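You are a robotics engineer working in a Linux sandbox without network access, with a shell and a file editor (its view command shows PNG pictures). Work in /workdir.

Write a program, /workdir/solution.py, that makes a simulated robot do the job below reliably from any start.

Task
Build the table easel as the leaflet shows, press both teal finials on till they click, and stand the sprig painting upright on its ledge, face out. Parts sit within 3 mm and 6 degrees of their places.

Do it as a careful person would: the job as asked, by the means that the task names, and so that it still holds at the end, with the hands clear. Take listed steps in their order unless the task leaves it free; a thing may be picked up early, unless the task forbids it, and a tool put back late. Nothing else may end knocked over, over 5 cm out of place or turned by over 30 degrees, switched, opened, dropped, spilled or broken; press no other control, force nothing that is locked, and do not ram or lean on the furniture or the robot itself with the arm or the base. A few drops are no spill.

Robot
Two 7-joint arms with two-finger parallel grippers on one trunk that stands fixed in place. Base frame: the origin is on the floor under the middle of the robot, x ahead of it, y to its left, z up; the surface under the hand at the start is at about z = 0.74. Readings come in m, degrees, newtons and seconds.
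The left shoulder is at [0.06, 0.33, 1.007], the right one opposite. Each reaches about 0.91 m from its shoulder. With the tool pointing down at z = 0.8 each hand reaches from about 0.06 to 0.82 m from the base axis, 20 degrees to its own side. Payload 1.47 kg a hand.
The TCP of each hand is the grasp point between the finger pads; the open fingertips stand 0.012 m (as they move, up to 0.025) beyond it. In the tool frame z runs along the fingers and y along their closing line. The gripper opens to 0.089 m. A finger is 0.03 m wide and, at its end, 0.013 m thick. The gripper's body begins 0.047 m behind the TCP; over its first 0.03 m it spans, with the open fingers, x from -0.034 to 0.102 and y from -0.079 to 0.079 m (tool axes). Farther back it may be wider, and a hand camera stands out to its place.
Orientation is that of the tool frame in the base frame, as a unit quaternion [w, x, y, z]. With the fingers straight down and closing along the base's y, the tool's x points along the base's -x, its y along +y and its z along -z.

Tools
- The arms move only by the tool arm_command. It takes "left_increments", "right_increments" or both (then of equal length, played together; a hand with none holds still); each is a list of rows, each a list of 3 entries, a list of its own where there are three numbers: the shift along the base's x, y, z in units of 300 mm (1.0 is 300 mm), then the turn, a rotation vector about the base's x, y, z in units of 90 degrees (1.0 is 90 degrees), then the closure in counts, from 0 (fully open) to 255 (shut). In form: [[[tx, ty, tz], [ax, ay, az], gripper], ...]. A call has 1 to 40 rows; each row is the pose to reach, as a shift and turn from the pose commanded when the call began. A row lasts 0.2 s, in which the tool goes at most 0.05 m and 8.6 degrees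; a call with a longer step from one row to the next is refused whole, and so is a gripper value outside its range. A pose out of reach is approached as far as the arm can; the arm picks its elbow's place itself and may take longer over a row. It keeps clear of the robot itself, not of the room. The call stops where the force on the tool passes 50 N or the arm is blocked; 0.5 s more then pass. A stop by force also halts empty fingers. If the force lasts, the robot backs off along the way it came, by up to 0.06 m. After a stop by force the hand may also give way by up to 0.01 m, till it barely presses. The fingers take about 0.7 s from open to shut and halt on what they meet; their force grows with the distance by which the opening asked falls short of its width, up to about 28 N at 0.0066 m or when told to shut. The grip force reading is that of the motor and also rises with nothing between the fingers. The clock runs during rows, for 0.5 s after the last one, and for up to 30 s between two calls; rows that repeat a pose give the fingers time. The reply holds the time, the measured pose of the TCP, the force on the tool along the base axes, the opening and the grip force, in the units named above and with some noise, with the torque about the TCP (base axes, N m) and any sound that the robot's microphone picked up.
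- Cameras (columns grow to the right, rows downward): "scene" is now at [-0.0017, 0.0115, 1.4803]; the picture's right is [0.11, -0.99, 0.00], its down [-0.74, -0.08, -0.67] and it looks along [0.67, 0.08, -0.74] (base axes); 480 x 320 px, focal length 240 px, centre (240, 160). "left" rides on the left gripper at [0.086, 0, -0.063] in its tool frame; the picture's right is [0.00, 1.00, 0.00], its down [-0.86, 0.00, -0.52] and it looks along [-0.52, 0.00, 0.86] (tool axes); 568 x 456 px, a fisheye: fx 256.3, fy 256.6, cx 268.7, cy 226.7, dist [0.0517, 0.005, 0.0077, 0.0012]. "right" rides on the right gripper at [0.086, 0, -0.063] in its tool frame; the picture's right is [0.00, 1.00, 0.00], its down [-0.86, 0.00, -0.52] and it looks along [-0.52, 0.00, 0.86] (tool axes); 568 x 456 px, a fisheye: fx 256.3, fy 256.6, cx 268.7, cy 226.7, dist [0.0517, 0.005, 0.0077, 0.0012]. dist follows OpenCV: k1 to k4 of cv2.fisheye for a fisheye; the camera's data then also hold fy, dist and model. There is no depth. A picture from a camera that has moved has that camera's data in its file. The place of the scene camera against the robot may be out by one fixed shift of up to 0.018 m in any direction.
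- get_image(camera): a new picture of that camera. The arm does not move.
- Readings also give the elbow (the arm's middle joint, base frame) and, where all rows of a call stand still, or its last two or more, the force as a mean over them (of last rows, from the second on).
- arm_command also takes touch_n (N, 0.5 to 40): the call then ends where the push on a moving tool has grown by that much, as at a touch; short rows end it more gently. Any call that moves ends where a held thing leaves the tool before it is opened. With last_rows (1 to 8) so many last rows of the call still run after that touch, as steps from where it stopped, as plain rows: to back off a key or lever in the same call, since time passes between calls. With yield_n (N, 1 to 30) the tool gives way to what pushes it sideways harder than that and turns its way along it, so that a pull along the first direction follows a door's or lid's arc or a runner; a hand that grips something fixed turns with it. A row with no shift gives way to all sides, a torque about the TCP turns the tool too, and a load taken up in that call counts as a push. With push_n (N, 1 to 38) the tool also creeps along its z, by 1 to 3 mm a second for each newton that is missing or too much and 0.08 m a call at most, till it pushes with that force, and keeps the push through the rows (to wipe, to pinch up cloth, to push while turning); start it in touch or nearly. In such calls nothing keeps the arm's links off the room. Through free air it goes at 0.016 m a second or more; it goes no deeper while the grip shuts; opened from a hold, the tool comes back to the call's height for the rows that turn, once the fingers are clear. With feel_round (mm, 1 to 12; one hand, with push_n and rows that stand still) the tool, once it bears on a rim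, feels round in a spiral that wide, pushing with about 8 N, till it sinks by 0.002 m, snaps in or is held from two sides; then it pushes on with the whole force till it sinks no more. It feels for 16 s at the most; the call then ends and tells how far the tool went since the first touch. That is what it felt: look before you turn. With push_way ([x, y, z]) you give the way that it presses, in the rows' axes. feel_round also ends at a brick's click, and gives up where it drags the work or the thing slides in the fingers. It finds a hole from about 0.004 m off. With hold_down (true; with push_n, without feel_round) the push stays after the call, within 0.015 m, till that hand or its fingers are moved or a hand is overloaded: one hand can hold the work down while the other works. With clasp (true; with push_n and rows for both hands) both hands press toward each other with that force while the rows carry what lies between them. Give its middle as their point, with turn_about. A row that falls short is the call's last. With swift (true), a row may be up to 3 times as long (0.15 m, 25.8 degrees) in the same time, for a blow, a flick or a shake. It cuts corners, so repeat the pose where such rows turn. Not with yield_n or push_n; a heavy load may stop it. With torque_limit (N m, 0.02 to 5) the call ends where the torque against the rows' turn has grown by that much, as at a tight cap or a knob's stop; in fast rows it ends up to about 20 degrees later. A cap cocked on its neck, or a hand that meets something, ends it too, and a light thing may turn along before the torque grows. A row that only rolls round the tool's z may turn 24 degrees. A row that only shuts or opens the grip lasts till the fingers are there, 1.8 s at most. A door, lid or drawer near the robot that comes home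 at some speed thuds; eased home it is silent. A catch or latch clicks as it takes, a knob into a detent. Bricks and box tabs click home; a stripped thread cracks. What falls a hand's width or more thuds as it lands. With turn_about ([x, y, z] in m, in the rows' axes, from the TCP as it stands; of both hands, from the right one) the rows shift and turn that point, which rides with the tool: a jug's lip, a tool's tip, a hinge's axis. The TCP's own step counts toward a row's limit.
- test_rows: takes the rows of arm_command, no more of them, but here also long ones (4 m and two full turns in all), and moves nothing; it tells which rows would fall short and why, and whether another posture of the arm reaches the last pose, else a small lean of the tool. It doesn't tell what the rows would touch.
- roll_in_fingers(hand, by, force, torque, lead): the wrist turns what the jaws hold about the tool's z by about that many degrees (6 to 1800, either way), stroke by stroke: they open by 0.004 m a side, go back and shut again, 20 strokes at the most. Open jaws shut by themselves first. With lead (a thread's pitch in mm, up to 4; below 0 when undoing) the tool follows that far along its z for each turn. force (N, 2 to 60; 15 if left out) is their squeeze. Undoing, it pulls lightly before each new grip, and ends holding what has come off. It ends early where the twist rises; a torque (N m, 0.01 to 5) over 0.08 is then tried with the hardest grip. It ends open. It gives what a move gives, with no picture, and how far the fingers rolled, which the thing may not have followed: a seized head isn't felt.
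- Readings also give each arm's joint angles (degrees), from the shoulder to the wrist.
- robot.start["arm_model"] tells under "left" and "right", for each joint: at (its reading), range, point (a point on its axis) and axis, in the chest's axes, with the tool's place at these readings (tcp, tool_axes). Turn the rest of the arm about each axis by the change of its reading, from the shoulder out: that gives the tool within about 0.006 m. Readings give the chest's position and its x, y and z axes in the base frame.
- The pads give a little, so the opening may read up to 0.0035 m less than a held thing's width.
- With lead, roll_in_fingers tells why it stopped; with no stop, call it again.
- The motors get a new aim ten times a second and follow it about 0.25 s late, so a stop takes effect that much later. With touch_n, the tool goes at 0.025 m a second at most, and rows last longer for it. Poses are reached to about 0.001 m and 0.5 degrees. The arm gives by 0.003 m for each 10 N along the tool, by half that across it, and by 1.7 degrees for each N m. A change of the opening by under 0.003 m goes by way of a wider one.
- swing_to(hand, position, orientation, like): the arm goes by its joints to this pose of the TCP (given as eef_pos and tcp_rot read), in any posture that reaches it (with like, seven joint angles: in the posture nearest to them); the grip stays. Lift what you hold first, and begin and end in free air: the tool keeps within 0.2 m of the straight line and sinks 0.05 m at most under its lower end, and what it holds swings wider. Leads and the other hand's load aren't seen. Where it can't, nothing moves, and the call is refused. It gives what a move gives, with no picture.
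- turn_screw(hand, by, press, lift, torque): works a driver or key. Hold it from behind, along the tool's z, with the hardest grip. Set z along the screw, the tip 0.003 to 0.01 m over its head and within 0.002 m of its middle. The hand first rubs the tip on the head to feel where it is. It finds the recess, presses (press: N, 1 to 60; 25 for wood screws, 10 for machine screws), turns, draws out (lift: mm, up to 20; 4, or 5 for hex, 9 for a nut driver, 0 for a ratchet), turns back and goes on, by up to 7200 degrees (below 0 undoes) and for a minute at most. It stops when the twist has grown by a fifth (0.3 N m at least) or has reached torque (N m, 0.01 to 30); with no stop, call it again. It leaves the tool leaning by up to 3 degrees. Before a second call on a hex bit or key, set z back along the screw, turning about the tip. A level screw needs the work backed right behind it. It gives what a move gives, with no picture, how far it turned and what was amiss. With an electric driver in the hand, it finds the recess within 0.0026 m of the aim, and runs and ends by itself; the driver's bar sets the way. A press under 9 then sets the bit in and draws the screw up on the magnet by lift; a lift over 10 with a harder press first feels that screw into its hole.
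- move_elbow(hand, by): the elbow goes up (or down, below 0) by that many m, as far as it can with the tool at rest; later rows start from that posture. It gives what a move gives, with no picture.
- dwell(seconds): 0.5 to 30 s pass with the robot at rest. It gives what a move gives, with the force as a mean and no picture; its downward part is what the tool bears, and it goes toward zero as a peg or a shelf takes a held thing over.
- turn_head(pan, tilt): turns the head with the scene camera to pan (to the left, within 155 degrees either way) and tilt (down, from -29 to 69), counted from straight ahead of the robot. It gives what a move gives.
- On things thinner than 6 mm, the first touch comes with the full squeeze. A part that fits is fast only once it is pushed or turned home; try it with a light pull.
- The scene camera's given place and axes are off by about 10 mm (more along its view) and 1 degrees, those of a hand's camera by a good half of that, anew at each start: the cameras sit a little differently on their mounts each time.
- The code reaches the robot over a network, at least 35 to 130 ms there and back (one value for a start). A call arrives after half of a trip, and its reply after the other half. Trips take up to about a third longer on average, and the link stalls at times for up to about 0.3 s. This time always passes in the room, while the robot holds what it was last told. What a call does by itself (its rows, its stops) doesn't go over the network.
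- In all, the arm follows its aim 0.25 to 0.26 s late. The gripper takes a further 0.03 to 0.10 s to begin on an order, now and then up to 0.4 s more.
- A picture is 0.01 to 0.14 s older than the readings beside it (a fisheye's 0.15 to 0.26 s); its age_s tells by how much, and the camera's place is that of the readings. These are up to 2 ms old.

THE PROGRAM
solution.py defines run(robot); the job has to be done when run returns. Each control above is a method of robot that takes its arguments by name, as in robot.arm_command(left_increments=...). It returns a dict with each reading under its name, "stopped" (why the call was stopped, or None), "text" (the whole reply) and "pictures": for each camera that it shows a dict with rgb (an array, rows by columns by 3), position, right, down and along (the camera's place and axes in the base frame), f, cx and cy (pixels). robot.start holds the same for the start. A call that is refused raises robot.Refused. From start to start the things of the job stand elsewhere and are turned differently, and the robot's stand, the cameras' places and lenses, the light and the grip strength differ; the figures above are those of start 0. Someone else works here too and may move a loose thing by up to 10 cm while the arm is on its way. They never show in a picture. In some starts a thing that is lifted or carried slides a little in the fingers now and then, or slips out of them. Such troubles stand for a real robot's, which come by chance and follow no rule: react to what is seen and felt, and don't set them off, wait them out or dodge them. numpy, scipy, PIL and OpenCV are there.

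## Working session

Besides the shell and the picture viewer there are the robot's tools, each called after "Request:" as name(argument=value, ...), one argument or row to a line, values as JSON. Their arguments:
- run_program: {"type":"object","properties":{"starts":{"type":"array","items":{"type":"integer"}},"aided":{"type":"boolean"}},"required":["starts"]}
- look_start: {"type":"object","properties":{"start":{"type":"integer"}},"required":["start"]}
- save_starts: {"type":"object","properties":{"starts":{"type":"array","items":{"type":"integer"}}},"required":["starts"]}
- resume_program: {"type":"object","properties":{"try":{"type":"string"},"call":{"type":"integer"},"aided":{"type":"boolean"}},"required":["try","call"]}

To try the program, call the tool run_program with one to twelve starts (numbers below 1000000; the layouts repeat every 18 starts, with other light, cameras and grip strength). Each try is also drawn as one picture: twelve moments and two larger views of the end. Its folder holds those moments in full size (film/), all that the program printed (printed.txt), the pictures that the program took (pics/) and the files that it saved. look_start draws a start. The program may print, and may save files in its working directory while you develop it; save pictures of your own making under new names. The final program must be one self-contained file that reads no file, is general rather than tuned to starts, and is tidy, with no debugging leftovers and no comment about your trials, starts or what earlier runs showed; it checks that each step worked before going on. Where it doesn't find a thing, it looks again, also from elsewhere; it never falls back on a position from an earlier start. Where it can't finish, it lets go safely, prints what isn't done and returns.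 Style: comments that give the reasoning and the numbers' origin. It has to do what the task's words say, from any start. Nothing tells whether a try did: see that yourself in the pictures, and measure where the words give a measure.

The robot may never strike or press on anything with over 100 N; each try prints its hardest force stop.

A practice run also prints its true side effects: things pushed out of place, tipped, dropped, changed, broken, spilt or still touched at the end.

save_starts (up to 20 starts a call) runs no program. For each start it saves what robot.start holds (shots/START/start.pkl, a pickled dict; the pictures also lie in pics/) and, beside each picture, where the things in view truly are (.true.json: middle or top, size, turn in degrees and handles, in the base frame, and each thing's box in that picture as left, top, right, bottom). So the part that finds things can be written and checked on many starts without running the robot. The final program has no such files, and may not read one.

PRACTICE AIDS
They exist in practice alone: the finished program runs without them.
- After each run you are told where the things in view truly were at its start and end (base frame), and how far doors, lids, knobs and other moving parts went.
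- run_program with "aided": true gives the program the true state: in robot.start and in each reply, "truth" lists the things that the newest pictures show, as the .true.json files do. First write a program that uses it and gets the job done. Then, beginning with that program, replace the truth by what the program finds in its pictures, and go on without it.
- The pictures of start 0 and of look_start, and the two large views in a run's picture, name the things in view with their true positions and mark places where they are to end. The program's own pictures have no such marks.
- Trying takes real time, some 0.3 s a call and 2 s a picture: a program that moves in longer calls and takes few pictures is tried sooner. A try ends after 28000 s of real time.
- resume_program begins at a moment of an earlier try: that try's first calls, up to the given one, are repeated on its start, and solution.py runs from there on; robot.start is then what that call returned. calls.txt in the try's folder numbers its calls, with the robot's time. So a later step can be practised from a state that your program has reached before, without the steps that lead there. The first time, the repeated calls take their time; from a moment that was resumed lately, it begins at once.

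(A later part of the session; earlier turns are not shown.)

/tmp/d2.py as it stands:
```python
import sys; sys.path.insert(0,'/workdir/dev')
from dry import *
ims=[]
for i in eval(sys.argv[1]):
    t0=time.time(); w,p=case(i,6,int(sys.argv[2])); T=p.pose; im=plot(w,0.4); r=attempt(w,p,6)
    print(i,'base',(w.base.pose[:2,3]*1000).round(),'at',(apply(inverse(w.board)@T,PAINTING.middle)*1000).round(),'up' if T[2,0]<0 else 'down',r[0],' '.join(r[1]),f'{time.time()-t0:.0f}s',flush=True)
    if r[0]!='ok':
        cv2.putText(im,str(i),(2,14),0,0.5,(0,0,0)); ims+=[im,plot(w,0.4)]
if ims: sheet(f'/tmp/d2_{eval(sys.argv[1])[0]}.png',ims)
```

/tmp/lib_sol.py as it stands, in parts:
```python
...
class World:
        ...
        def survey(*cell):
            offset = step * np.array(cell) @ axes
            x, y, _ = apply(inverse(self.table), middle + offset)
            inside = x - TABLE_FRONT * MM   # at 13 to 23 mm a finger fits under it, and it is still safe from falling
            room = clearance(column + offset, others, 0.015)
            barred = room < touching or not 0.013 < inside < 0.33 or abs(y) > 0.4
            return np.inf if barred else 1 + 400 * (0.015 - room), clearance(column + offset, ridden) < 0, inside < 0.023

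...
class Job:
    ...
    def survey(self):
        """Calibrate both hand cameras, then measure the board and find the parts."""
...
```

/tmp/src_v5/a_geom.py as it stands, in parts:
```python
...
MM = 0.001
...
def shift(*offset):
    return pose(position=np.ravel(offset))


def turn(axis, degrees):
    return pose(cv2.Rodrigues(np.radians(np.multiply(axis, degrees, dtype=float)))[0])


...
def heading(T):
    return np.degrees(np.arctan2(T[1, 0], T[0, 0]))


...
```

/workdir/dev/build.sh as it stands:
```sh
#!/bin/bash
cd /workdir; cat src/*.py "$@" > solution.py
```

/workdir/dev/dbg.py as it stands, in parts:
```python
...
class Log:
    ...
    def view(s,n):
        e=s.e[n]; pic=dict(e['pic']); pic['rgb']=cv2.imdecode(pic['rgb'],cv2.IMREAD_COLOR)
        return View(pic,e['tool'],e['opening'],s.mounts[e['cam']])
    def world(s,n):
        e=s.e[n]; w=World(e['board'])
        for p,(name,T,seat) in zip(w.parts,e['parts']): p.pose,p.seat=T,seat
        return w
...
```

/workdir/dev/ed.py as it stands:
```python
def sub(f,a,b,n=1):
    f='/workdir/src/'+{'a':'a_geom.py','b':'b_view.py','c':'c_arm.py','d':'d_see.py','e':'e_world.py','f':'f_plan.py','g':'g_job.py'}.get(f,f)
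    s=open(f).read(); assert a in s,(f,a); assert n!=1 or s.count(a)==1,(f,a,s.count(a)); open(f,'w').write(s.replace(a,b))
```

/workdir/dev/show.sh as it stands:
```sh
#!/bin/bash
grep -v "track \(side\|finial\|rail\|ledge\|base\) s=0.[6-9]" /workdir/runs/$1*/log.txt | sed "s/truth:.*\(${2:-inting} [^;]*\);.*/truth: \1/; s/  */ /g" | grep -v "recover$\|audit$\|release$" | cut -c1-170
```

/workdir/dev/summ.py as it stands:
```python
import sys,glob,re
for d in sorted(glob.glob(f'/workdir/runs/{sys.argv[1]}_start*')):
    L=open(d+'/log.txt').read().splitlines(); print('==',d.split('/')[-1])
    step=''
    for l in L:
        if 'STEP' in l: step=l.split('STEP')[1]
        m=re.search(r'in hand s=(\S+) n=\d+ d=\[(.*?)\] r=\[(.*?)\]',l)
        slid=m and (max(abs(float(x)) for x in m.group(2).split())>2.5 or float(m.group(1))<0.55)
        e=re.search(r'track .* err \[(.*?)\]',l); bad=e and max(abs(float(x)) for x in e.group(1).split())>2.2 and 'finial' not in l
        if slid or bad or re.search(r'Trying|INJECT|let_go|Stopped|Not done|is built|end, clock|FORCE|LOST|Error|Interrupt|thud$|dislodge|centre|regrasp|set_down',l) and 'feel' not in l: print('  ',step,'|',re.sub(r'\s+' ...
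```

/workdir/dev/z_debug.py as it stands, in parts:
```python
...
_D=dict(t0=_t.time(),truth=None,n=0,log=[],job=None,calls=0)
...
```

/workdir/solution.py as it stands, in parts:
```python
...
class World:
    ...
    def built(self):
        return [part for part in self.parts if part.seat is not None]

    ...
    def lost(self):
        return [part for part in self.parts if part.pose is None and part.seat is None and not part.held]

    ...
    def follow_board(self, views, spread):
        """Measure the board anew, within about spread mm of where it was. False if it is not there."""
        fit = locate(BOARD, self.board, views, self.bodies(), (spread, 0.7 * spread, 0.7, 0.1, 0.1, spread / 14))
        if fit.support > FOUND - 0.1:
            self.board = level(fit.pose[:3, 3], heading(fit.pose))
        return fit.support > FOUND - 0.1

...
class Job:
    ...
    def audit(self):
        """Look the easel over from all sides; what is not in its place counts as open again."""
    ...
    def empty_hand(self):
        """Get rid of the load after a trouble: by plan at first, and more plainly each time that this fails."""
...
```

```bash
cd /workdir; ls runs | tail -2; cp -r src /tmp/src_v5; python3 - <<'E'
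import sys,re; sys.path.insert(0,'dev')
from ed import sub
sub('e','''            if first and survey(*origin)[2]:
''','''            if survey(*origin)[2] and np.hypot(*origin) > 6 * survey(0, 0)[2]:   # not where it has just failed
''')
E
cat dev/norm.py; (timeout 570 python3 dev/norm.py > /tmp/o1.txt 2>&1 & timeout 570 python3 /tmp/d2.py "[6]" 0 > /tmp/o2.txt 2>&1; wait); cat /tmp/o1.txt /tmp/o2.txt | cut -c1-200
```

```text
039_start37
040_start37
from dry import *
for i in [int(a) for a in sys.argv[1:]] or range(18):
    w=layout(i); j=Dry(w); t0=time.time(); out=[]
    for step in STEPS:
        j.log=[]
        try: j.do(step); out.append(' '.join(j.log)+(' !OPEN' if step in w.open_steps() else ''))
        except Trouble as t: out.append('!'+str(t)+str(j.log)); break
    print(i,' | '.join(out).replace('pick','').replace(' put','>'),f'{time.time()-t0:.0f}s',flush=True)
0 0>0 | 0>0 | 0>0 | 12>12 | 0>0 | 0>0 | 0>6 36s
1 0>0 | 0>0 | 0>0 | 0>0 | 0>0 | 12>12 | 0>6 56s
2 0>0 | 0>0 | 0>0 | 0>0 | 0>0 | 0>0 | 0>6 44s
3 0>0 | 0>0 | 0>0 | 0>0 | 0>0 | 0>0 | 0>6 37s
4 0>0 | 0>0 | 0>0 | 0>0 | 0>0 | 0>0 | 0>6 37s
5 0>0 | 0>0 | 0>0 | 0>0 | 0>0 | 0>0 | 0>6 29s
6 0>0 | 0>0 | 0>0 | 0>0 | 0>0 | 0>0 | 0>6 36s
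7 0>0 | 0>0 | 0>0 | 0>0 | 0>0 | 0>0 | 0>6 33s
8 0>0 | 0>0 | 0>0 | 0>0 | 0>0 | 0>0 | 0>6 27s
9 0>0 | 0>0 | 0>0 | 0>0 | 0>0 | 0>0 | 0>6 32s
10 0>0 | 0>0 | 0>0 | 0>0 | 0>0 | 0>0 | 0>6 30s
11 0>0 | 0>0 | 0>0 | 0>0 | 0>0 | 12>12 | 0>6 38s
12 0>0 | 0>0 | 0>0 | 0>0 | 0>0 | 0>0 | 0>6 30s
13 0>0 | 0>0 | 0>0 | 0>0 | 12>12 | 0>0 | 0>6 40s
14 0>0 | 0>0 | 0>0 | 0>0 | 0>0 | 0>0 | 0>6 42s
6 base [482. 100.] at [ -52. -160.   19.] down ok push50 push30 push100 push20 push120 push10 push22 -scoop55l pick47 put25 pick0 put6 143s
```

```bash
cd /workdir; sed -n 28,32p src/a_geom.py; cat > /tmp/t1.py <<'E'
import sys; sys.path.insert(0,'/workdir/dev')
from dbg import *
for run,ns in (('040',(7,8,9)),('040',(16,17,18)),('036',(3,4,5)),('031_start34',(47,48,49))):
    L=Log(run); vs=[L.view(n) for n in ns]
    for d in (0,8):
        w=L.world(ns[-1]); b=w.board; w.board=shift(d*MM,-d*MM,0)@b@turn(Z,d/8); ok=w.follow_board(vs,10)
        print(run,d,ok,(w.board-b)[:3,3]*1000,round(heading(w.board)-heading(b),2))
E
python3 /tmp/t1.py; python3 - <<'E'
import sys,re; sys.path.insert(0,'dev')
from ed import sub
sub('g','''        self.audit()
        for part in self.world.lost():''','''        self.world.follow_board(self.audit(), 10)   # it lies loose on the table
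        for part in self.world.lost():''')
sub('g','''            except Trouble as trouble:
                troubles.append((len(world.built()), str(trouble)))
                if troubles.count(troubles[-1]) > trouble.patience:''','''            except Exception as trouble:   # also a fit that an odd picture makes fail: a new look may mend that
                troubles.append((len(world.built()), str(trouble)))
                if troubles.count(troubles[-1]) > getattr(trouble, "patience", 2):''')
sub('g','''            with contextlib.suppress(Trouble):
                self.empty_hand()
        with contextlib.suppress(Trouble):''','''            with contextlib.suppress(Exception):
                self.empty_hand()
        with contextlib.suppress(Exception):''')
sub('g','''    except Trouble as trouble:
        print(f"Stopped''','''    except Exception as trouble:
        print(f"Stopped''')
E
cat >> dev/z_debug.py <<'E'
_print=print
def print(*a,**k):
    import sys
    e=sys.exc_info()[1]
    if e is not None and not isinstance(e,(Trouble,KeyboardInterrupt)) and str(a[0]).startswith(('Trying','Stopped')): _print(_tb.format_exc())
    _print(*a,**k)
E
cat > dev/z_inj.py <<'E'
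_D['cap']=2500
_D['drops']=dict(side=0.2,ledge=0.35,rail=0.35,finial=0.25,painting=0.15)
E
dev/build.sh dev/z_debug.py dev/z_inj.py; python3 -m pyflakes solution.py 2>/dev/null | head
```

```text
class Trouble(Exception):
    """A step did not go as planned; the job looks again and retries, this many times for the same trouble."""
    patience = 3

040 0 True [-0.34 -0.01 -0.29] 0.02
040 8 True [-0.34 -0.01 -0.28] 0.02
040 0 True [0.03 0.03 0.62] 0.02
040 8 True [0.03 0.03 0.62] 0.02
036 0 True [-0.01 -0.09  0.11] 0.02
036 8 True [-0.   -0.09  0.11] 0.02
031_start34 0 True [ 0.02  0.38 -0.08] 0.11
031_start34 8 True [ 0.02  0.37 -0.08] 0.11
```

Request:
run_program(
  starts=[38,39,40,41,42,43,44,45],
  aided=true,
)

```text
start 38: the simulator could not run this start; take another

start 39: the simulator could not run this start; take another

start 40: the simulator could not run this start; take another

start 41: the simulator could not run this start; take another

start 42: the simulator could not run this start; take another

start 43: the simulator could not run this start; take another

start 44: the simulator could not run this start; take another

start 45: the simulator could not run this start; take another
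```

```bash
cd /workdir; ls runs | tail -10; ls -la runs/041* 2>/dev/null | head -20; python3 -c "import solution; print('loads', solution.run)"; free -m; df -h /workdir /tmp | cat; du -sh runs; ps aux --sort=-%cpu | head -6 | cut -c1-160
```

```text
033_start33
033_start37
034_start33
034_start37
035_start33
036_start33
037_start37
038_start37
039_start37
040_start37
loads <function run at 0x7ffb77ae3240>
               total        used        free      shared  buff/cache   available
Mem:            3987         328        3542          13         336        3659
Swap:              0           0           0
Filesystem      Size  Used Avail Use% Mounted on
/dev/vda        252G  2.7G   79G   4% /
/dev/vda        252G  2.7G   79G   4% /
1.3G	runs
USER       PID %CPU %MEM    VSZ   RSS TTY      STAT START   TIME COMMAND
root      4251  0.3  0.0      0     0 ?        I    21:57   0:02 [kdamond.0]
root         1  0.3  0.3  68616 13916 ?        S<Ll 16:34   1:17 /process_api --firecracker-init --addr 0.0.0.0:2024 --max-ws-buffer-size 32768 --block-local-co
root       948  0.0  0.0   5544  1068 ?        Sl   16:36   0:08 line_io_tools/binary_backend --uid 1000 --gid 1000 --startup-timeout 60 --env {"AWS_CA_BUNDLE":
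root        38  0.0  0.0      0     0 ?        S    16:34   0:07 [kcompactd0]
```

Request:
run_program(
  starts=[46,47],
  aided=true,
)

```text
start 46: the program ran to its end; ended at 668 s after 245 calls; force stops 0; side effects: none; picture: runs/042_start46/film.png
truly, at the start (base frame, m): easel side middle [0.531, 0.24, 0.841], turned -90.0 degrees; easel side middle [0.532, -0.14, 0.841], turned -90.0 degrees; easel ledge middle [0.703, 0.274, 0.756], turned -120.0 degrees; easel top rail middle [0.669, 0.023, 0.752], turned 98.0 degrees; sprig painting middle [0.667, -0.23, 0.801], turned -90.0 degrees; teal finial middle [0.442, 0.084, 0.757], turned -63.0 degrees; teal finial middle [0.527, -0.254, 0.757], turned 178.0 degrees; easel base middle [0.532, 0.05, 0.755], turned -90.0 degrees; blue project board middle [0.592, 0.05, 0.754], turned -90.0 degrees; table easel leaflet middle [0.862, 0.05, 0.873], turned -90.0 degrees
truly, at the end (base frame, m): easel side middle [0.531, 0.092, 0.843], turned -91.0 degrees; easel side middle [0.531, 0.008, 0.843], turned -90.0 degrees; easel ledge middle [0.499, 0.051, 0.796], turned -90.0 degrees; easel top rail middle [0.555, 0.05, 0.92], turned 90.0 degrees; sprig painting middle [0.517, 0.049, 0.848], turned -90.0 degrees; teal finial middle [0.555, 0.008, 0.938], turned -144.0 degrees; teal finial middle [0.556, 0.092, 0.938], turned -100.0 degrees
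INJECT drop of side at row 5/8
Trying again: injected drop.
Trying again: the finial is gone.
The easel is built and the painting stands on it.
end, clock

start 47: the program ran to its end; ended at 1230 s after 423 calls; force stops 0; side effects: none; picture: runs/042_start47/film.png
truly, at the start (base frame, m): easel side middle [0.431, 0.29, 0.841], turned -90.0 degrees; easel side middle [0.432, -0.09, 0.841], turned -90.0 degrees; easel ledge middle [0.569, 0.445, 0.756], turned -23.0 degrees; easel top rail middle [0.586, 0.154, 0.752], turned -102.0 degrees; sprig painting middle [0.567, -0.18, 0.801], turned -90.0 degrees; teal finial middle [0.41, 0.338, 0.757], turned -46.0 degrees; teal finial middle [0.548, -0.096, 0.757], turned 132.0 degrees; easel base middle [0.432, 0.1, 0.755], turned -90.0 degrees; blue project board middle [0.492, 0.1, 0.754], turned -90.0 degrees; table easel leaflet middle [0.764, 0.096, 0.873], turned -90.0 degrees
truly, at the end (base frame, m): easel side middle [0.432, 0.142, 0.843], turned -90.0 degrees; easel side middle [0.432, 0.058, 0.843], turned -89.0 degrees; easel ledge middle [0.4, 0.1, 0.797], turned -90.0 degrees; easel top rail middle [0.457, 0.1, 0.92], turned -90.0 degrees; sprig painting middle [0.567, -0.18, 0.801], turned -90.0 degrees; teal finial middle [0.457, 0.141, 0.938], turned -52.0 degrees; teal finial middle [0.411, 0.075, 0.809], turned 88.0 degrees; red t-shirt middle [0.462, -0.65, 0.742]
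INJECT drop of side at row 1/4
Trying again: injected drop.
INJECT drop of rail at row 2/5
Trying again: injected drop.
INJECT drop of finial at row 16/19
Trying again: injected drop.
Trying again: the finial cannot be found.
Stopped: the finial cannot be found.
Not done: right finial, painting.
end, clock
```

```bash
cd /workdir; python3 dev/summ.py 042 | cut -c1-150; dev/show.sh 042_start47 finial | grep -n "INJECT drop of finial" -A8; grep "truth:" runs/042_start47/log.txt | tail -1 | cut -c1-400
```

```text
== 042_start46
    left side | [222s c46 p16] INJECT drop of side at row 5/8 [531.4 165.9 874. ]
    left side | Trying again: injected drop.
    right side | [415s c104 p33] track side in hand s=0.76 n=106 d=[ 2.2 -0. -3.3] r=[ 0.1 -1. -0.1] err [2.4 0.2 2.1] yaw 0.3
    right side | [422s c106 p34] track side in hand s=0.79 n=106 d=[-0. 0. -0.] r=[-0.1 -0. -0. ] err [ 1.4 -0.2 2.6] yaw 0.3
    right side | [433s c109 p35] track side in hand s=0.77 n=106 d=[ 0.1 -0. 0. ] r=[ 0. 0.1 -0. ] err [ 1.6 -0.2 2.3] yaw 0.3
    ledge | [499s c124 p39] track ledge in hand s=0.64 n=236 d=[-0.7 -0.2 4.8] r=[ 0.1 -1.4 0.1] err [-0.1 0.9 -2. ] yaw -0.4
    ledge | [506s c126 p40] track ledge in hand s=0.67 n=235 d=[-0.1 -0. 0.1] r=[ 0. -0. 0.] err [ 0.5 0.9 -2.7] yaw 0.0
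    left finial | Trying again: the finial is gone.
    painting | The easel is built and the painting stands on it.
    painting | [903s c245 p74] end, clock 668.3
== 042_start47
    right side | [237s c64 p21] INJECT drop of side at row 1/4 [431.8 -89.8 890.6]
    right side | Trying again: injected drop.
    rail | [480s c129 p41] INJECT drop of rail at row 2/5 [585.6 153.9 809.4]
    rail | Trying again: injected drop.
    right finial | [704s c196 p61] INJECT drop of finial at row 16/19 [416.9 57.8 966.9]
    right finial | [709s c197 p61] heard: thud
    right finial | Trying again: injected drop.
    right finial |  finial LOST
    right finial |  finial LOST
    right finial |  finial LOST
    right finial |  finial LOST
    right finial |  finial LOST
    right finial |  finial LOST
    right finial |  finial LOST
    right finial | Trying again: the finial cannot be found.
    right finial |  finial LOST
    right finial |  finial LOST
    right finial | Stopped: the finial cannot be found.
    right finial | Not done: right finial, painting.
    right finial | [1550s c423 p162] end, clock 1230.4
71:[704s c196 p61] INJECT drop of finial at row 16/19 [416.9 57.8 966.9]
72-[709s c197 p61] heard: thud
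73-Trying again: injected drop.
74-[744s c208 p64] truth: finial [411. 75. 809.] y88 t0
75-[744s c208 p64] find
76-[769s c214 p67] search 
77- finial [424. 82.5 763.6] tilt 0 err [ 13. 7.5 -33.9] yaw 20.6
78-[787s c218 p69] confirm finial False -0.77 -1.00 -0.90 -0.88 -0.87 -1.07 -0.88 -0.79 -0.86 -0.88
79-[793s c218 p69] search 
[1332s c361 p134]    truth: l side [432. 142. 843.] y-90 t0; l side [432.  58. 843.] y-89 t0;  ledge [400. 100. 797.] y-90 t0; p rail [457. 100. 920.] y-90 t0; inting [ 567. -180.  801.] y-90 t90; finial [457. 141. 938.] y-52 t0; finial [411.  75. 809.] y88 t0; l base [432. 100. 755.] y-90 t0
```

```bash
cd /workdir; sed -n 238,326p src/d_see.py; sed -n 234,264p src/a_geom.py
```

```text
# ---------------------------------------------------------------- searching the table

def peaks(scores, count, apart):
    """Rows and columns of the highest values of a map, at least apart cells from each other."""
    scores, found = scores.copy(), []
    for _ in range(count):
        _, _, _, (column, row) = cv2.minMaxLoc(scores)
        found.append((row, column))
        cv2.circle(scores, (column, row), apart, -1.0, -1)
    return found


class Sweep:
    """Pictures redrawn as seen from straight above at chosen heights, to look for parts all over the table."""
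    STEP = 3 * MM

    def __init__(self, views, ground):
        self.views, self.ground, self.known = views, ground, {}

    def edges(self, height):
        if height not in self.known:
            self.known[height] = self.layer(lambda flat: widen(edge_maps(flat), 1), height)
        return self.known[height]

    def layer(self, measure, height):
        """A measure of the redrawn pictures, averaged over those that show each spot."""
        total, weights, places = 0, 0.02, self.ground + height * Z
        for view in self.views:
            pixels = view.project(places)
            seen = cv2.erode(view.sample(view.open_view, pixels, cv2.INTER_NEAREST), None)
            steep = unit(view.eye - places)[..., 2]   # slanting views are coarse and often blocked
            weight = (seen * np.maximum(steep, 0) ** 3).astype(np.float32)
            total, weights = total + measure(view.sample(view.smooth, pixels)) * weight, weights + weight
        return total / weights

    def by_edges(self, shape, rest, count):
        """Poses in which a part, resting as in rest, explains most edges."""
        points, tangents = shape.outline(apply(inverse(rest), Z))
        points, tangents = apply(rest, points), tangents @ rest[:3, :3].T
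        chosen = np.flatnonzero((np.abs(tangents[:, 2]) < 0.3) & (points[:, 2] > 3 * MM))
        rows, columns = self.ground.shape[:2]
        rim = int(np.linalg.norm(points[:, :2], axis=1).max() / self.STEP) + 2
        heights = np.round(points[chosen, 2] / (4 * MM)) * 4 * MM
        maps = {h: np.pad(self.edges(h), ((0, 0), (rim, rim), (rim, rim))) for h in set(heights)}
        # A long straight edge in the room is no part: the ends and holes must be there as well as the flanks.
        main = max(tangents[chosen], key=lambda way: (np.abs(tangents[chosen] @ way) > 0.97).sum())
        flank = (np.abs(tangents[chosen] @ main) > 0.97).astype(int)
        best, best_yaw = np.zeros((rows, columns), np.float32), np.zeros((rows, columns))
        for yaw in range(0, 360, 4):
            T, totals = turn(Z, yaw), np.zeros((2, rows, columns), np.float32)
            cells = np.rint(apply(T, points[chosen]) / self.STEP).astype(int) + rim
            bins = direction_bin(*apply(T, tangents[chosen]).T[:2])
            for (u, v, _), k, h, group in zip(cells, bins, heights, flank):
                totals[group] += maps[h][k, v:v + rows, u:u + columns]
            score = np.sqrt(totals.prod(0) / max(np.bincount(flank).prod(), 1)) / 255
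            best_yaw[score > best] = yaw
            best = np.maximum(best, score)
        return [level(self.ground[cell], best_yaw[cell]) @ rest for cell in peaks(best, count, 7)]

    def board(self):
        """The board's rough pose, from the largest blue patch, or None if no patch has the board's size."""
        def blue(flat):
            red, _, blue = cv2.split(flat + 8)
            return (blue - red) / (blue + red)

        blueness = self.layer(blue, 0)   # judged against the bluest tenth, since the colour cast varies
        patch = (blueness > np.percentile(blueness, 90) - 0.08).astype(np.uint8)
        patch = cv2.morphologyEx(patch, cv2.MORPH_OPEN, np.ones((5, 5)))
        patch = cv2.morphologyEx(patch, cv2.MORPH_CLOSE, np.ones((17, 17)))   # bridges the parts that lie on it
        rims = cv2.findContours(patch, cv2.RETR_EXTERNAL, cv2.CHAIN_APPROX_SIMPLE)[0]
        if not rims:
            return None
        middle, size, angle = cv2.minAreaRect(max(rims, key=cv2.contourArea))
        if np.abs(np.sort(size) * self.STEP - (0.32, 0.78)).max() > 0.07:
            return None
        yaw = (angle + 90 * (size[0] > size[1]) + 90) % 180 - 90
        return level(self.ground[0, 0] + np.r_[middle, 0] * self.STEP, yaw)

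    def teal_spots(self, count):
        """Where something teal lies: green well over red and, unlike on the blue board, as strong as blue."""
        def teal(flat):
            red, green, blue = cv2.split(flat + 8)
            return np.clip((green - red) / (green + red) - np.maximum(blue - green, 0) / (blue + green), 0, 1)

        scores = cv2.GaussianBlur(self.layer(teal, 15 * MM), (0, 0), 2)
        return [self.ground[cell] for cell in peaks(scores, count, 8) if scores[cell] > 0.06]




def make_kit():
    def holes(z):
        return loop(ring(0, SPAN, z, 4.6)) + loop(ring(0, -SPAN, z, 4.6))

    def block(xs, half, zs):
        return prism_edges([(xs[0], zs[0]), (xs[1], zs[0]), (xs[1], zs[1]), (xs[0], zs[1])], half)

    def peg(foot, height):
        x, y, z = foot
        return [ring(x, y, z, 4), ring(x, y, z + height - 1.3, 4), ring(x, y, z + height, 2.7)]

    slots = [e for y in (-SPAN, SPAN) for e in loop(rectangle((-24.6, 24.6), (y - 6.6, y + 6.6), 0))]
    base = Shape("base", [box((-60, 60), (-80, 80), (-18, 0))], block((-60, 60), 80, (-18, 0)) + slots)

    plate = [(45.5, 22), (36, 150), (12, 150), (-18, 35), (-18, 22)]
    profile = plate + [(-45.5, 22), (-45.5, 0), (-24, 0), (-24, -12), (24, -12), (24, 0), (45.5, 0)]
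    side = Shape("side", [prism(plate, (-6, 6)), box((-45.5, 45.5), (-6, 6), (0, 22)),
                          box((-24, 24), (-6, 6), (-12, 0))],
                 prism_edges(profile, 6), [peg(TOE_PEG, 9.5), peg(TOP_PEG, 20)])

    profile = [(-17, 0), (10, 0), (10, LEDGE_FLOOR), (LEDGE_LIP, LEDGE_FLOOR), (LEDGE_LIP, 21), (-17, 21)]
    ledge = Shape("ledge", [box((-17, 10), (-75, 75), (0, LEDGE_FLOOR)), box((-17, LEDGE_LIP), (-75, 75), (0, 21))],
                  prism_edges(profile, 75) + holes(0) + holes(LEDGE_FLOOR))

    rail = Shape("rail", [box((-12, 12), (-66, 66), (0, RAIL_THICK))],
                 block((-12, 12), 66, (0, RAIL_THICK)) + holes(0) + holes(RAIL_THICK))

    rings = [ring(0, 0, z, r, 24) for z, r in ((0, 9), (8, 9), (13.5, 11.5), (17.5, 11.5), (23, 7))]
    finial = Shape("finial", [], [], [rings[:2], rings[1:4], rings[3:]])
```

```bash
cd /workdir; ls; wc -l src/*.py; cat dev/build.sh; cat src/e_world.py
```

```text
dev
pics
runs
shots
solution.py
src
start0
   341 src/a_geom.py
   125 src/b_view.py
   202 src/c_arm.py
   390 src/d_see.py
   423 src/e_world.py
   334 src/f_plan.py
   571 src/g_job.py
  2386 total
#!/bin/bash
cd /workdir; cat src/*.py "$@" > solution.py
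# ---------------------------------------------------------------- what is where

class Step:
    """A step of the leaflet: a kind of part, where on the base it is set, and from how far (mm) over that it engages."""

    def __init__(self, name, shape, foot, entry):
        self.name, self.shape, self.entry = name, shape, entry * MM
        self.place = self.final = shift(np.array(foot) * MM)
        if shape is PAINTING:
            # It is set down on its front bottom edge, leaning forward so that the hand clears the rail,
            # and then tipped back about its rear bottom edge until it meets the sides' slope.
            self.final = self.place @ shift(5.5 * MM, 0, 0) @ turn(Y, 18.6) @ shift(-6 * MM, 0, 0)
            self.place = self.place @ shift(-5 * MM, 0, 0) @ turn(Y, -6) @ shift(5 * MM, 0, 0)


PAINTING_FOOT = (TOE_PEG[0] + LEDGE_LIP + 7.5, 0, TOE_PEG[2] + LEDGE_FLOOR)   # 1.5 mm clear of the lip
STEPS = [Step("left side", SIDE, (0, SPAN, 0), 12), Step("right side", SIDE, (0, -SPAN, 0), 12),
         Step("ledge", LEDGE, TOE_PEG, 9.5), Step("rail", RAIL, TOP_PEG, 20),
         Step("left finial", FINIAL, np.add(TOP_PEG, (0, SPAN, RAIL_THICK)), 8),
         Step("right finial", FINIAL, np.add(TOP_PEG, (0, -SPAN, RAIL_THICK)), 8),
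         Step("painting", PAINTING, PAINTING_FOOT, 9)]


def resting(shape, rotation):
    """A part turned by rotation, with its middle over the origin and its lowest point at z = 0."""
    T = rotation @ shift(-shape.middle)
    return shift(0, 0, -apply(T, shape.corners)[:, 2].min()) @ T


# The ways in which a part can lie on a level surface, as turns from upright; the odd angles are
# those of the faces of its convex hull.
RESTS = {shape: [resting(shape, turn(axis, angle)) for axis, angle in turns] for shape, turns in {
    BASE: [(Y, 0)],
    SIDE: [(X, 90), (X, -90)],
    LEDGE: [(Y, 0), (Y, -90), (Y, 90), (Y, 155.8)],
    RAIL: [(Y, 0), (Y, 90)],
    FINIAL: [(Y, 0), (Y, 79.5), (Y, 180)],
    PAINTING: [(Y, 0), (Y, 90)]}.items()}

# From some rests (by their number) no grasp leads to upright. The part is then turned that way some
# 15 degrees past its tipping point and let go, high enough (mm) for the leaning fingers.
TIPPED = {(shape, number): shift(0, 0, height * MM) @ resting(shape, turn(Y, angle)) for shape, number, angle, height in
          [(LEDGE, 1, -45, 3), (LEDGE, 2, 45, 3), (LEDGE, 3, 233, 12), (RAIL, 1, 47, 8), (FINIAL, 2, 125, 9)]}

# Turns that leave a part looking and working the same.
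SYMMETRIES = {shape: [np.eye(4)] for shape in RESTS}
SYMMETRIES[FINIAL] = [turn(Z, angle) for angle in range(0, 360, 15)]
SYMMETRIES[RAIL] += [about(RAIL.middle, turn(axis, 180)) for axis in (X, Y, Z)]

# Turns that leave the painting's shape the same, and spots all over its sheet, to tell those apart by.
FLIPS = [about((0.5 * MM, 0, 51 * MM), turn(X, roll) @ turn(Z, half)) for roll in (0, 90, -90, 180) for half in (0, 180)]
SHEET = np.array([(-6, y, 51 + z) for y in range(-42, 43, 6) for z in range(-42, 43, 6)]) * MM

# What redness() gives for each part's colour under any of the lights; it tells the ledge from the rail.
TINTS = {BASE: (0.12, 0.42), SIDE: (0.14, 0.42), LEDGE: (0.32, 0.7), RAIL: (0.06, 0.25),
         FINIAL: (-0.9, -0.1), PAINTING: (0.02, 0.35)}

BEARS = {SIDE: (LEDGE, RAIL), LEDGE: (PAINTING,), RAIL: (FINIAL,), PAINTING: ()}

FOUND = 0.52   # a part that is there has a support of 0.6 to 0.9, a chance match less than 0.45


def misfit(shape, T, goal):
    """By how far (m) and how much (degrees) a part is off a goal, whichever of its like ways round it is."""
    degrees = min(angle_between(T, goal @ S) for S in SYMMETRIES[shape])
    if shape is FINIAL:
        degrees = tilt(inverse(goal) @ T)
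    return np.linalg.norm(apply(T, shape.middle) - apply(goal, shape.middle)), degrees


def rest_number(shape, T):
    """Which of its rests a part's pose is nearest to."""
    return int(np.argmin([min(tilt(T @ S @ inverse(rest)) for S in SYMMETRIES[shape]) for rest in RESTS[shape]]))


class Part:
    """A piece of the kit. It has no pose while it is lost or held; once built in, it has a step and a seat."""

    def __init__(self, shape, home=None):
        self.shape, self.name, self.home = shape, shape.name, home   # home: where on the board it is kept
        self.pose = self.last = None
        self.step = self.seat = None   # the seat is its pose on the base
        self.sure = False              # whether it is known which way round it lies
        self.held = False
        self.failures = collections.Counter()   # for each arm and grasp, how often that led to trouble


class World:
    """The board and the parts, as last seen."""

    def __init__(self, board):
        self.base = Part(BASE, shift(-60 * MM, 0, 18 * MM))
        self.board = self.table = board   # the table's frame is where the board lay at first
        self.parts = [self.base, *(Part(SIDE, T) for T in SIDE_BLOCKS), Part(PAINTING, PAINTING_BLOCK),
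                      Part(RAIL), Part(LEDGE), Part(FINIAL), Part(FINIAL)]
        self.painting, self.picture = self.parts[3], None   # the picture is its hues as it stood in its block

    def slabs(self):
        return [BOARD_SLAB.moved(self.board), TABLE_SLAB.moved(self.table)]

    def bodies(self, *but):
        return [solid for part in self.parts if part.pose is not None and part not in but
                for solid in part.shape.at(part.pose)]

    def solids(self, *but):
        """All that stands on the table and the board, but the given parts."""
        return BOARD.at(self.board) + self.bodies(*but)

    def ground(self, points):
        """The points, let down onto the table, the board or the base."""
        points = np.array(points, float)
        points[..., 2] = self.board[2, 3] - 6 * MM
        for T, half in ((self.board, (0.16, 0.39)), (self.base.pose, (0.06, 0.08))):
            if T is not None:
                points[(np.abs(apply(inverse(T), points)[..., :2]) < half).all(-1), 2] = T[2, 3]
        return points

    def obstacles(self, *but):
        """All that a moving hand must keep off, also the room in which a lost part may be standing."""
        unknown = [box((-120, 120), (-120, 120), (-300, np.ptp(part.shape.corners[:, 2]) / MM + 20))
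                   .moved(shift(self.ground(part.last[:3, 3]))) for part in self.lost() if part.last is not None]
        return self.solids(*but) + self.slabs() + unknown

    def built(self):
        return [part for part in self.parts if part.seat is not None]

    def open_steps(self):
        return [step for step in STEPS if all(part.step is not step for part in self.parts)]

    def lost(self):
        return [part for part in self.parts if part.pose is None and part.seat is None and not part.held]

    def put(self, part, T):
        """Note a pose, or with None that the part is lost; what is built on the base moves with it."""
        if T is None:
            part.last, part.sure = part.last if part.pose is None else part.pose, False
        part.pose = T
        if part is self.base:
            for other in self.built():
                other.pose = None if T is None else T @ other.seat

    def whole(self, part):
        """The shape to look for, and what else stands about: the base goes with all that is built on it."""
        members = self.built() if part is self.base else []
        return part.shape.joined([(other.shape, other.seat) for other in members]), self.solids(part, *members)

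    def follow_board(self, views, spread):
        """Measure the board anew, within about spread mm of where it was. False if it is not there."""
        fit = locate(BOARD, self.board, views, self.bodies(), (spread, 0.7 * spread, 0.7, 0.1, 0.1, spread / 14))
        if fit.support > FOUND - 0.1:
            self.board = level(fit.pose[:3, 3], heading(fit.pose))
        return fit.support > FOUND - 0.1

    def follow(self, part, views, screens=()):
        """Measure a part anew near where it was. False if it is not there."""
        shape, others = self.whole(part)
        fit = track(shape, part.pose, views, others + list(screens),
                    (0.7, 0.7, 0.3, 0.1, 0.1, 0.5), (6, 6, 0.3, 0.1, 0.1, 5))
        if fit.support < FOUND - 0.07:
            return False
        self.put(part, fit.pose)
        return True

    def adopt(self, part, step, T):
        """Count a part as built in if it is within the task's bounds, less the error of measuring."""
        seat = step.final
        if part.shape is PAINTING:   # it may stand anywhere along the ledge for now
            seat = shift(0, np.clip(apply(inverse(self.base.pose) @ T, PAINTING.middle)[1], -0.02, 0.02), 0) @ seat
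        offset, degrees = misfit(part.shape, T, self.base.pose @ seat)
        if offset > 2.5 * MM or degrees > 4.5:
            return False
        part.step, part.seat, part.pose = step, seat, self.base.pose @ seat
        return True

    def review(self, views, parts, strike=False):
        """Whether the pictures show built parts in their places. With strike, those that are not count as loose."""
        well = True
        for part in sorted(parts, key=lambda part: -STEPS.index(part.step)):
            fit = track(part.shape, part.pose, views, self.solids(part),
                        (0.7, 0.7, 0.7, 0.5, 0.5, 0.7), (3, 3, 4, 3, 3, 3))
            if fit.support > FOUND - 0.1 and self.adopt(part, part.step, fit.pose):
                continue
            well = False
            # What bears others, or has clicked on, cannot be taken up again without taking them along.
            bound = part.shape is FINIAL or any(other.shape in BEARS[part.shape] for other in self.built())
            if strike and fit.count > 40 and (fit.support < 0.3 or fit.support > FOUND and not bound):
                part.step = part.seat = None
                self.put(part, fit.pose if fit.support > FOUND else None)
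        return well

    def blocks(self):
        """The poses in which a side stands in one of their blocks."""
        return [self.board @ T @ turn(Z, half) for T in SIDE_BLOCKS for half in (0, 180)]

    def elbow_room(self, spot, solids):
        """How far a spot on the ground is from tall things and from the table's edge; 0.13 m is all that a hand needs."""
        brink = apply(inverse(self.table), spot)[0] - TABLE_FRONT * MM
        return min(clearance(spot + np.outer((0.06, 0.1, 0.14, 0.18), Z), solids, 0.13), brink + 0.02)

    def stages(self, part, near, rests):
        """Poses at which a part could be put down for a while, in its block or in one of the rests; handy ones first."""
        shape, solids = part.shape, self.solids(part)
        if shape is SIDE:
            yield from sorted((T for T in self.blocks() if clearance(apply(T, shape.skin), self.bodies(part)) > 0),
                              key=lambda T: distance(T, near))
        ways = []
        for rest, yaw in itertools.product(rests, range(0, 360, 45)):
            if all(misfit(shape, turn(Z, yaw) @ rest, way)[1] > 20 for way, _ in ways):
                ways.append((turn(Z, yaw) @ rest, []))
        spots = apply(self.board, ground_grid((-0.135, -0.36), (0.14, 0.37), 0.03).reshape(-1, 3))
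        middle = apply(near, shape.middle)
        for spot in sorted(spots, key=lambda spot: 0.25 * np.linalg.norm(spot - middle) - self.elbow_room(spot, solids)):
            for way, offered in ways:
                if all(np.linalg.norm(spot - old) > 0.08 for old in offered):
                    skin = apply(shift(spot) @ way, shape.skin)
                    if np.ptp(self.ground(skin)[:, 2]) < MM and clearance(skin, solids) >= 0.025:
                        offered.append(spot)
                        yield shift(spot) @ way

    def escapes(self, part):
        """Level pushes (way, length) that nothing stands against, those that bring a part most into the open first."""
        skin, solids, options = apply(part.pose, part.shape.skin), self.solids(part), []
        touching = min(clearance(skin, solids), 0) - 1.5 * MM
        for way in (self.board[:3, :3] @ turn(Z, yaw)[:3, 0] for yaw in range(0, 360, 30)):
            for length in np.arange(0.01, 0.125, 0.01):
                middle = apply(inverse(self.board), skin.mean(0) + way * length)
                if clearance(skin + way * length, solids) < touching:
                    break
                if length > 0.025 and np.all(np.abs(middle[:2]) < (0.13, 0.36)):
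                    shadow = self.ground(skin + way * length) * (1, 1, 0) + (self.board[2, 3] + 6 * MM) * Z
                    room = np.min([solid.gap(shadow) for solid in solids], axis=0)
                    options.append((np.minimum(room, 0.035).mean() + 0.3 * min(room.min(), 0.03) - 0.03 * length
                                    + 0.2 * self.elbow_room(shadow.mean(0), solids), way, length))
        return [option[1:] for option in sorted(options, key=lambda option: -option[0])]

    def slides(self, can_push):
        """Courses of pushes that take the flat painting to the table's front edge, short and roomy ones first.

        Each is given as its first push (way, length, and the normal of the edge that is pushed) and the pose at
        its end. A pad that is flush with an edge keeps its hold when it pushes up to 27 degrees aslant.
        """
        step, T, solids = 0.01, self.painting.pose, self.solids(self.painting)
        middle, ahead = self.ground(apply(T, PAINTING.middle)), unit(T[:3, 1] * (1, 1, 0))
        axes, flat = np.array([ahead, np.cross(Z, ahead)]), level(middle, heading(T @ turn(Z, 90))) @ RESTS[PAINTING][1]
        column = np.vstack([apply(shift(0, 0, z) @ flat, PAINTING.skin) for z in (0.002, 0.03)])
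        ridden = [solid for solid in solids if solid.gap(column).min() < -4 * MM]   # it can slide on over these
        others = [solid for solid in solids if solid not in ridden]
        touching = min(clearance(column, others), 4 * MM) - 1.5 * MM
        brink = apply(self.table, (TABLE_FRONT * MM, 0, -6 * MM))   # there it slopes from the board down to the table
        ramp = about(brink, turn(self.table[:3, 1], -7)) @ shift(0, 0, brink[2] - middle[2])

        @functools.cache
        def survey(*cell):
            offset = step * np.array(cell) @ axes
            x, y, _ = apply(inverse(self.table), middle + offset)
            inside = x - TABLE_FRONT * MM   # at 13 to 23 mm a finger fits under it, and it is still safe from falling
            room = clearance(column + offset, others, 0.015)
            barred = room < touching or not 0.013 < inside < 0.33 or abs(y) > 0.4
            return np.inf if barred else 1 + 400 * (0.015 - room), clearance(column + offset, ridden) < 0, inside < 0.023

        queue, costs = [(0, (0, 0), None)], {}
        while queue:
            cost, origin, first = heapq.heappop(queue)
            if cost > costs.get(origin, np.inf):
                continue
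            if survey(*origin)[2] and np.hypot(*origin) > 6 * survey(0, 0)[2]:   # not where it has just failed
                yield (unit(first[0] @ axes), step * np.hypot(*first[0]) * first[1], first[2] @ axes,
                       ramp @ shift(step * np.array(origin) @ axes) @ flat)
                continue
            for (i, j), slant in itertools.product(((1, 0), (-1, 0), (0, 1), (0, -1)), (0, 1, -1)):
                way = (2 * i - slant * j, 2 * j + slant * i) if slant else (i, j)
                fingers = middle + (step * np.array(origin) - 0.072 / (1 + abs(slant)) * np.array(way)) @ axes
                if not (clearance(fingers + np.outer((0.01, 0.04), Z), others) > 0.018 if first
                        else can_push(unit(way @ axes), 0.02, (i, j) @ axes)):
                    continue
                total, cell, riding = cost + 15 + 10 * abs(slant), origin, survey(*origin)[1]
                for count in itertools.count(1):
                    cell, rode = (cell[0] + way[0], cell[1] + way[1]), riding
                    effort, riding, _ = survey(*cell)
                    total += effort * (1 + 1.5 * abs(slant))
                    if total == np.inf or riding and not rode:
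                        break
                    if total < costs.get(cell, np.inf):
                        costs[cell] = total
                        heapq.heappush(queue, (total, cell, first or (way, count, (i, j))))

    def watch(self, view, *but):
        """Give up for lost the loose parts that a picture should show well and doesn't: someone moved them."""
        for part in self.parts[1:]:
            if part.pose is not None and part.seat is None and part not in but and distance(view.pose, part.pose) < 0.33:
                fit = locate(part.shape, part.pose, [view], self.solids(part), (0.7, 0.7, 0.3, 0.2, 0.2, 0.5))
                whole = len(part.shape.outline(apply(inverse(part.pose), view.eye))[0])
                if fit.count > 0.7 * whole and fit.support < 0.35:
                    self.put(part, None)

    def judge(self, part, guess, views, propped=False):
        """Fit a part near a guess; the support is marked down for a wrong colour or a place that is taken."""
        shape, others = self.whole(part)
        spread = (7, 7, 8, 12, 12, 6) if propped else (4, 4, 1, 0.3, 0.3, 15 if part.shape is FINIAL else 3)
        fit = locate(shape, guess, views, others, spread)
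        low, high = TINTS[part.shape]
        tint = redness(part.shape, fit.pose, views, others)
        fit.support -= 3 * max(low - tint, tint - high, 0) + 0.05 * propped   # a freer fit finds more by chance
        sunk = np.min([solid.gap(apply(fit.pose, part.shape.skin)) for solid in others + self.slabs()], axis=0)
        fit.support -= 0.04 * np.clip(-sunk.min() / MM - 3.5, 0, 3)   # more than that is no error of measuring
        if (sunk < -3 * MM).mean() > 0.15 or fit.count < 30:
            fit.support = 0
        return fit

    def settled(self, shape, T):
        """The pose made exactly level and set on the ground, if it is within measuring error of that."""
        for rest in RESTS[shape]:
            up = (T @ inverse(rest))[:3, 2]
            if shape is FINIAL:   # round: only the slope of its axis counts, and its y is taken level
                axis = T[:3, 2]
                if abs(tilt(T) - tilt(rest)) > 9:
                    continue
                flat = level(apply(T, shape.middle), np.degrees(np.arctan2(axis[1], axis[0])))
            elif up[2] > np.cos(np.radians(2.5)):
                flat = level(apply(T, shape.middle), heading(T @ inverse(rest)))
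            else:
                continue
            flat[:3, 3] = self.ground(flat[:3, 3])
            if abs(apply(flat @ rest, shape.middle)[2] - apply(T, shape.middle)[2]) < 2.5 * MM:
                return flat @ rest
        return T

    def variants(self, shape, T):
        """The other ways in which a part could lie at the same place, lengthwise as in T."""
        spot = self.ground(apply(T, shape.middle))
        if shape is FINIAL:
            upright, lying, head_down = RESTS[FINIAL]
            return [shift(spot) @ way for way in [upright, head_down] + [turn(Z, yaw) @ lying for yaw in range(0, 360, 45)]]
        if shape in (LEDGE, RAIL):
            yaw = np.degrees(np.arctan2(-T[0, 1], T[1, 1]))
            return [level(spot, yaw + half) @ rest for rest in RESTS[shape] for half in (0, 180)[:1 + (shape is LEDGE)]]
        return []

    def confirm(self, part, guess, views):
        """Settle from close pictures just how a loose part lies. From afar a lip or a finial's foot hardly shows."""
        shape = part.shape
        propped = shape is not FINIAL and tilt(guess) > 1 and self.settled(shape, guess) is guess
        best = self.judge(part, guess, views, propped)
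        others = [(T, False) for T in self.variants(shape, best.pose)]
        if propped and shape in (LEDGE, RAIL):
            others += [(best.pose @ about(shape.middle, turn(Y, roll) @ turn(Z, half)), True)
                       for roll in (0, 90, 180, 270) for half in (0, 180)]
        for T, aslant in others:
            if aslant != propped or np.any(np.array(misfit(shape, T, best.pose)) > (4 * MM, 25)):
                fit = self.judge(part, T, views, aslant)
                best = fit if fit.support > best.support + 0.01 else best
        part.sure = best.support > FOUND
        if part.sure:
            T = self.settled(shape, best.pose)
            self.put(part, self.oriented(T, views) if shape is PAINTING else T)
        return part.sure

    def hues(self, T, views):
        """From yellow to purple, the hue at each spot of the painting's sheet; nan where no picture shows it."""
        spots, total, weights = apply(T, SHEET), 0, 0
        for view in views:
            weight = view.sees(spots, self.solids(self.painting)) * np.maximum(unit(spots - view.eye) @ T[:3, 0] - 0.2, 0)
            _, green, blue = view.sample(view.smooth, view.project(spots)[None])[0].T + 10
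            total, weights = total + weight * np.log(green / blue), weights + weight
        return total / np.where(weights > 0, weights, np.nan)

    def oriented(self, T, views):
        """The painting's pose, turned as its picture shows. If only its plain back shows, it has likely fallen forward."""
        def likeness(T):
            pairs = np.array([self.hues(T, views), self.picture])
            pairs = pairs[:, ~np.isnan(pairs).any(0)]
            if pairs.shape[1] < len(SHEET) / 3:
                return 0.5 + 0.05 * (T[2, 2] - T[0, 2])
            (seen, shared), (_, known) = np.cov(pairs)
            return shared / np.sqrt(known * max(seen, 0.1 * known))   # plain wood is like nothing

        return max((T @ flip for flip in FLIPS), key=likeness)

    def guesses(self, part, sweep):
        """Likely poses of a part anywhere in a sweep, the likeliest first."""
        if part.home is not None:
            yield self.board @ part.home
        if part.last is not None:   # it may have dropped straight into its place
            yield from (self.base.pose @ step.final for step in self.open_steps() if step.shape is part.shape)
        if part.shape is FINIAL:
            yield from itertools.chain(*zip(*(self.variants(FINIAL, shift(spot)) for spot in sweep.teal_spots(4))))
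            return
        for rest in RESTS[part.shape]:
            for T in sweep.by_edges(part.shape, rest, 4):
                turned = about(apply(T, part.shape.middle), turn(Z, 180)) @ T
                if part is self.base:   # either way round it looks the same: the easel is to face the robot
                    yield min(T, turned, key=lambda T: angle_between(T, self.board))
                else:                   # from above, it hardly shows on which side the ledge's lip is
                    yield from (T, turned)[:1 + (part.shape is LEDGE)]

    def tumbles(self, part, views):
        """Likely poses of a part that has fallen onto an edge or against something."""
        known = np.vstack([apply(self.board, BOARD.points)]
                          + [apply(other.pose, other.shape.points) for other in self.parts if other.pose is not None])
        taken = self.solids() + self.slabs()
        return poses_on_lines(part.shape, lines_in_space(views, known, taken)[:8], views, taken, 6)

    def search(self, parts, views, middle=None):
        """Look for lost parts in the pictures, all over the table or round a point."""
        centre, half = (self.board[:2, 3] - (0.05, 0), (0.26, 0.56)) if middle is None else (middle[:2], 0.2)
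        sweep = Sweep(views, self.ground(ground_grid(centre - half, centre + half, Sweep.STEP)))
        for part in parts:
            fits, taken = [Fit(None)], self.solids(part)
            for T in self.guesses(part, sweep):
                if clearance(apply(T, [part.shape.middle]), taken) > -2 * MM:
                    fits.append(self.judge(part, T, views))
                if fits[-1].support > FOUND + 0.08:
                    break
            else:
                aslant = [shift(0, 0, 6 * MM) @ fit.pose for fit in sorted(fits[1:], key=lambda fit: -fit.support)[:3]]
                aslant += [] if part.shape in (BASE, FINIAL) else self.tumbles(part, views)
                fits += [self.judge(part, T, views, propped=True) for T in aslant]
            best = max(fits, key=lambda fit: fit.support)
            if best.support > FOUND:
                self.put(part, self.settled(part.shape, best.pose))
                untouched = part.home is not None and part.last is None
                part.sure = untouched and distance(part.pose, self.board @ part.home) < 5 * MM
```

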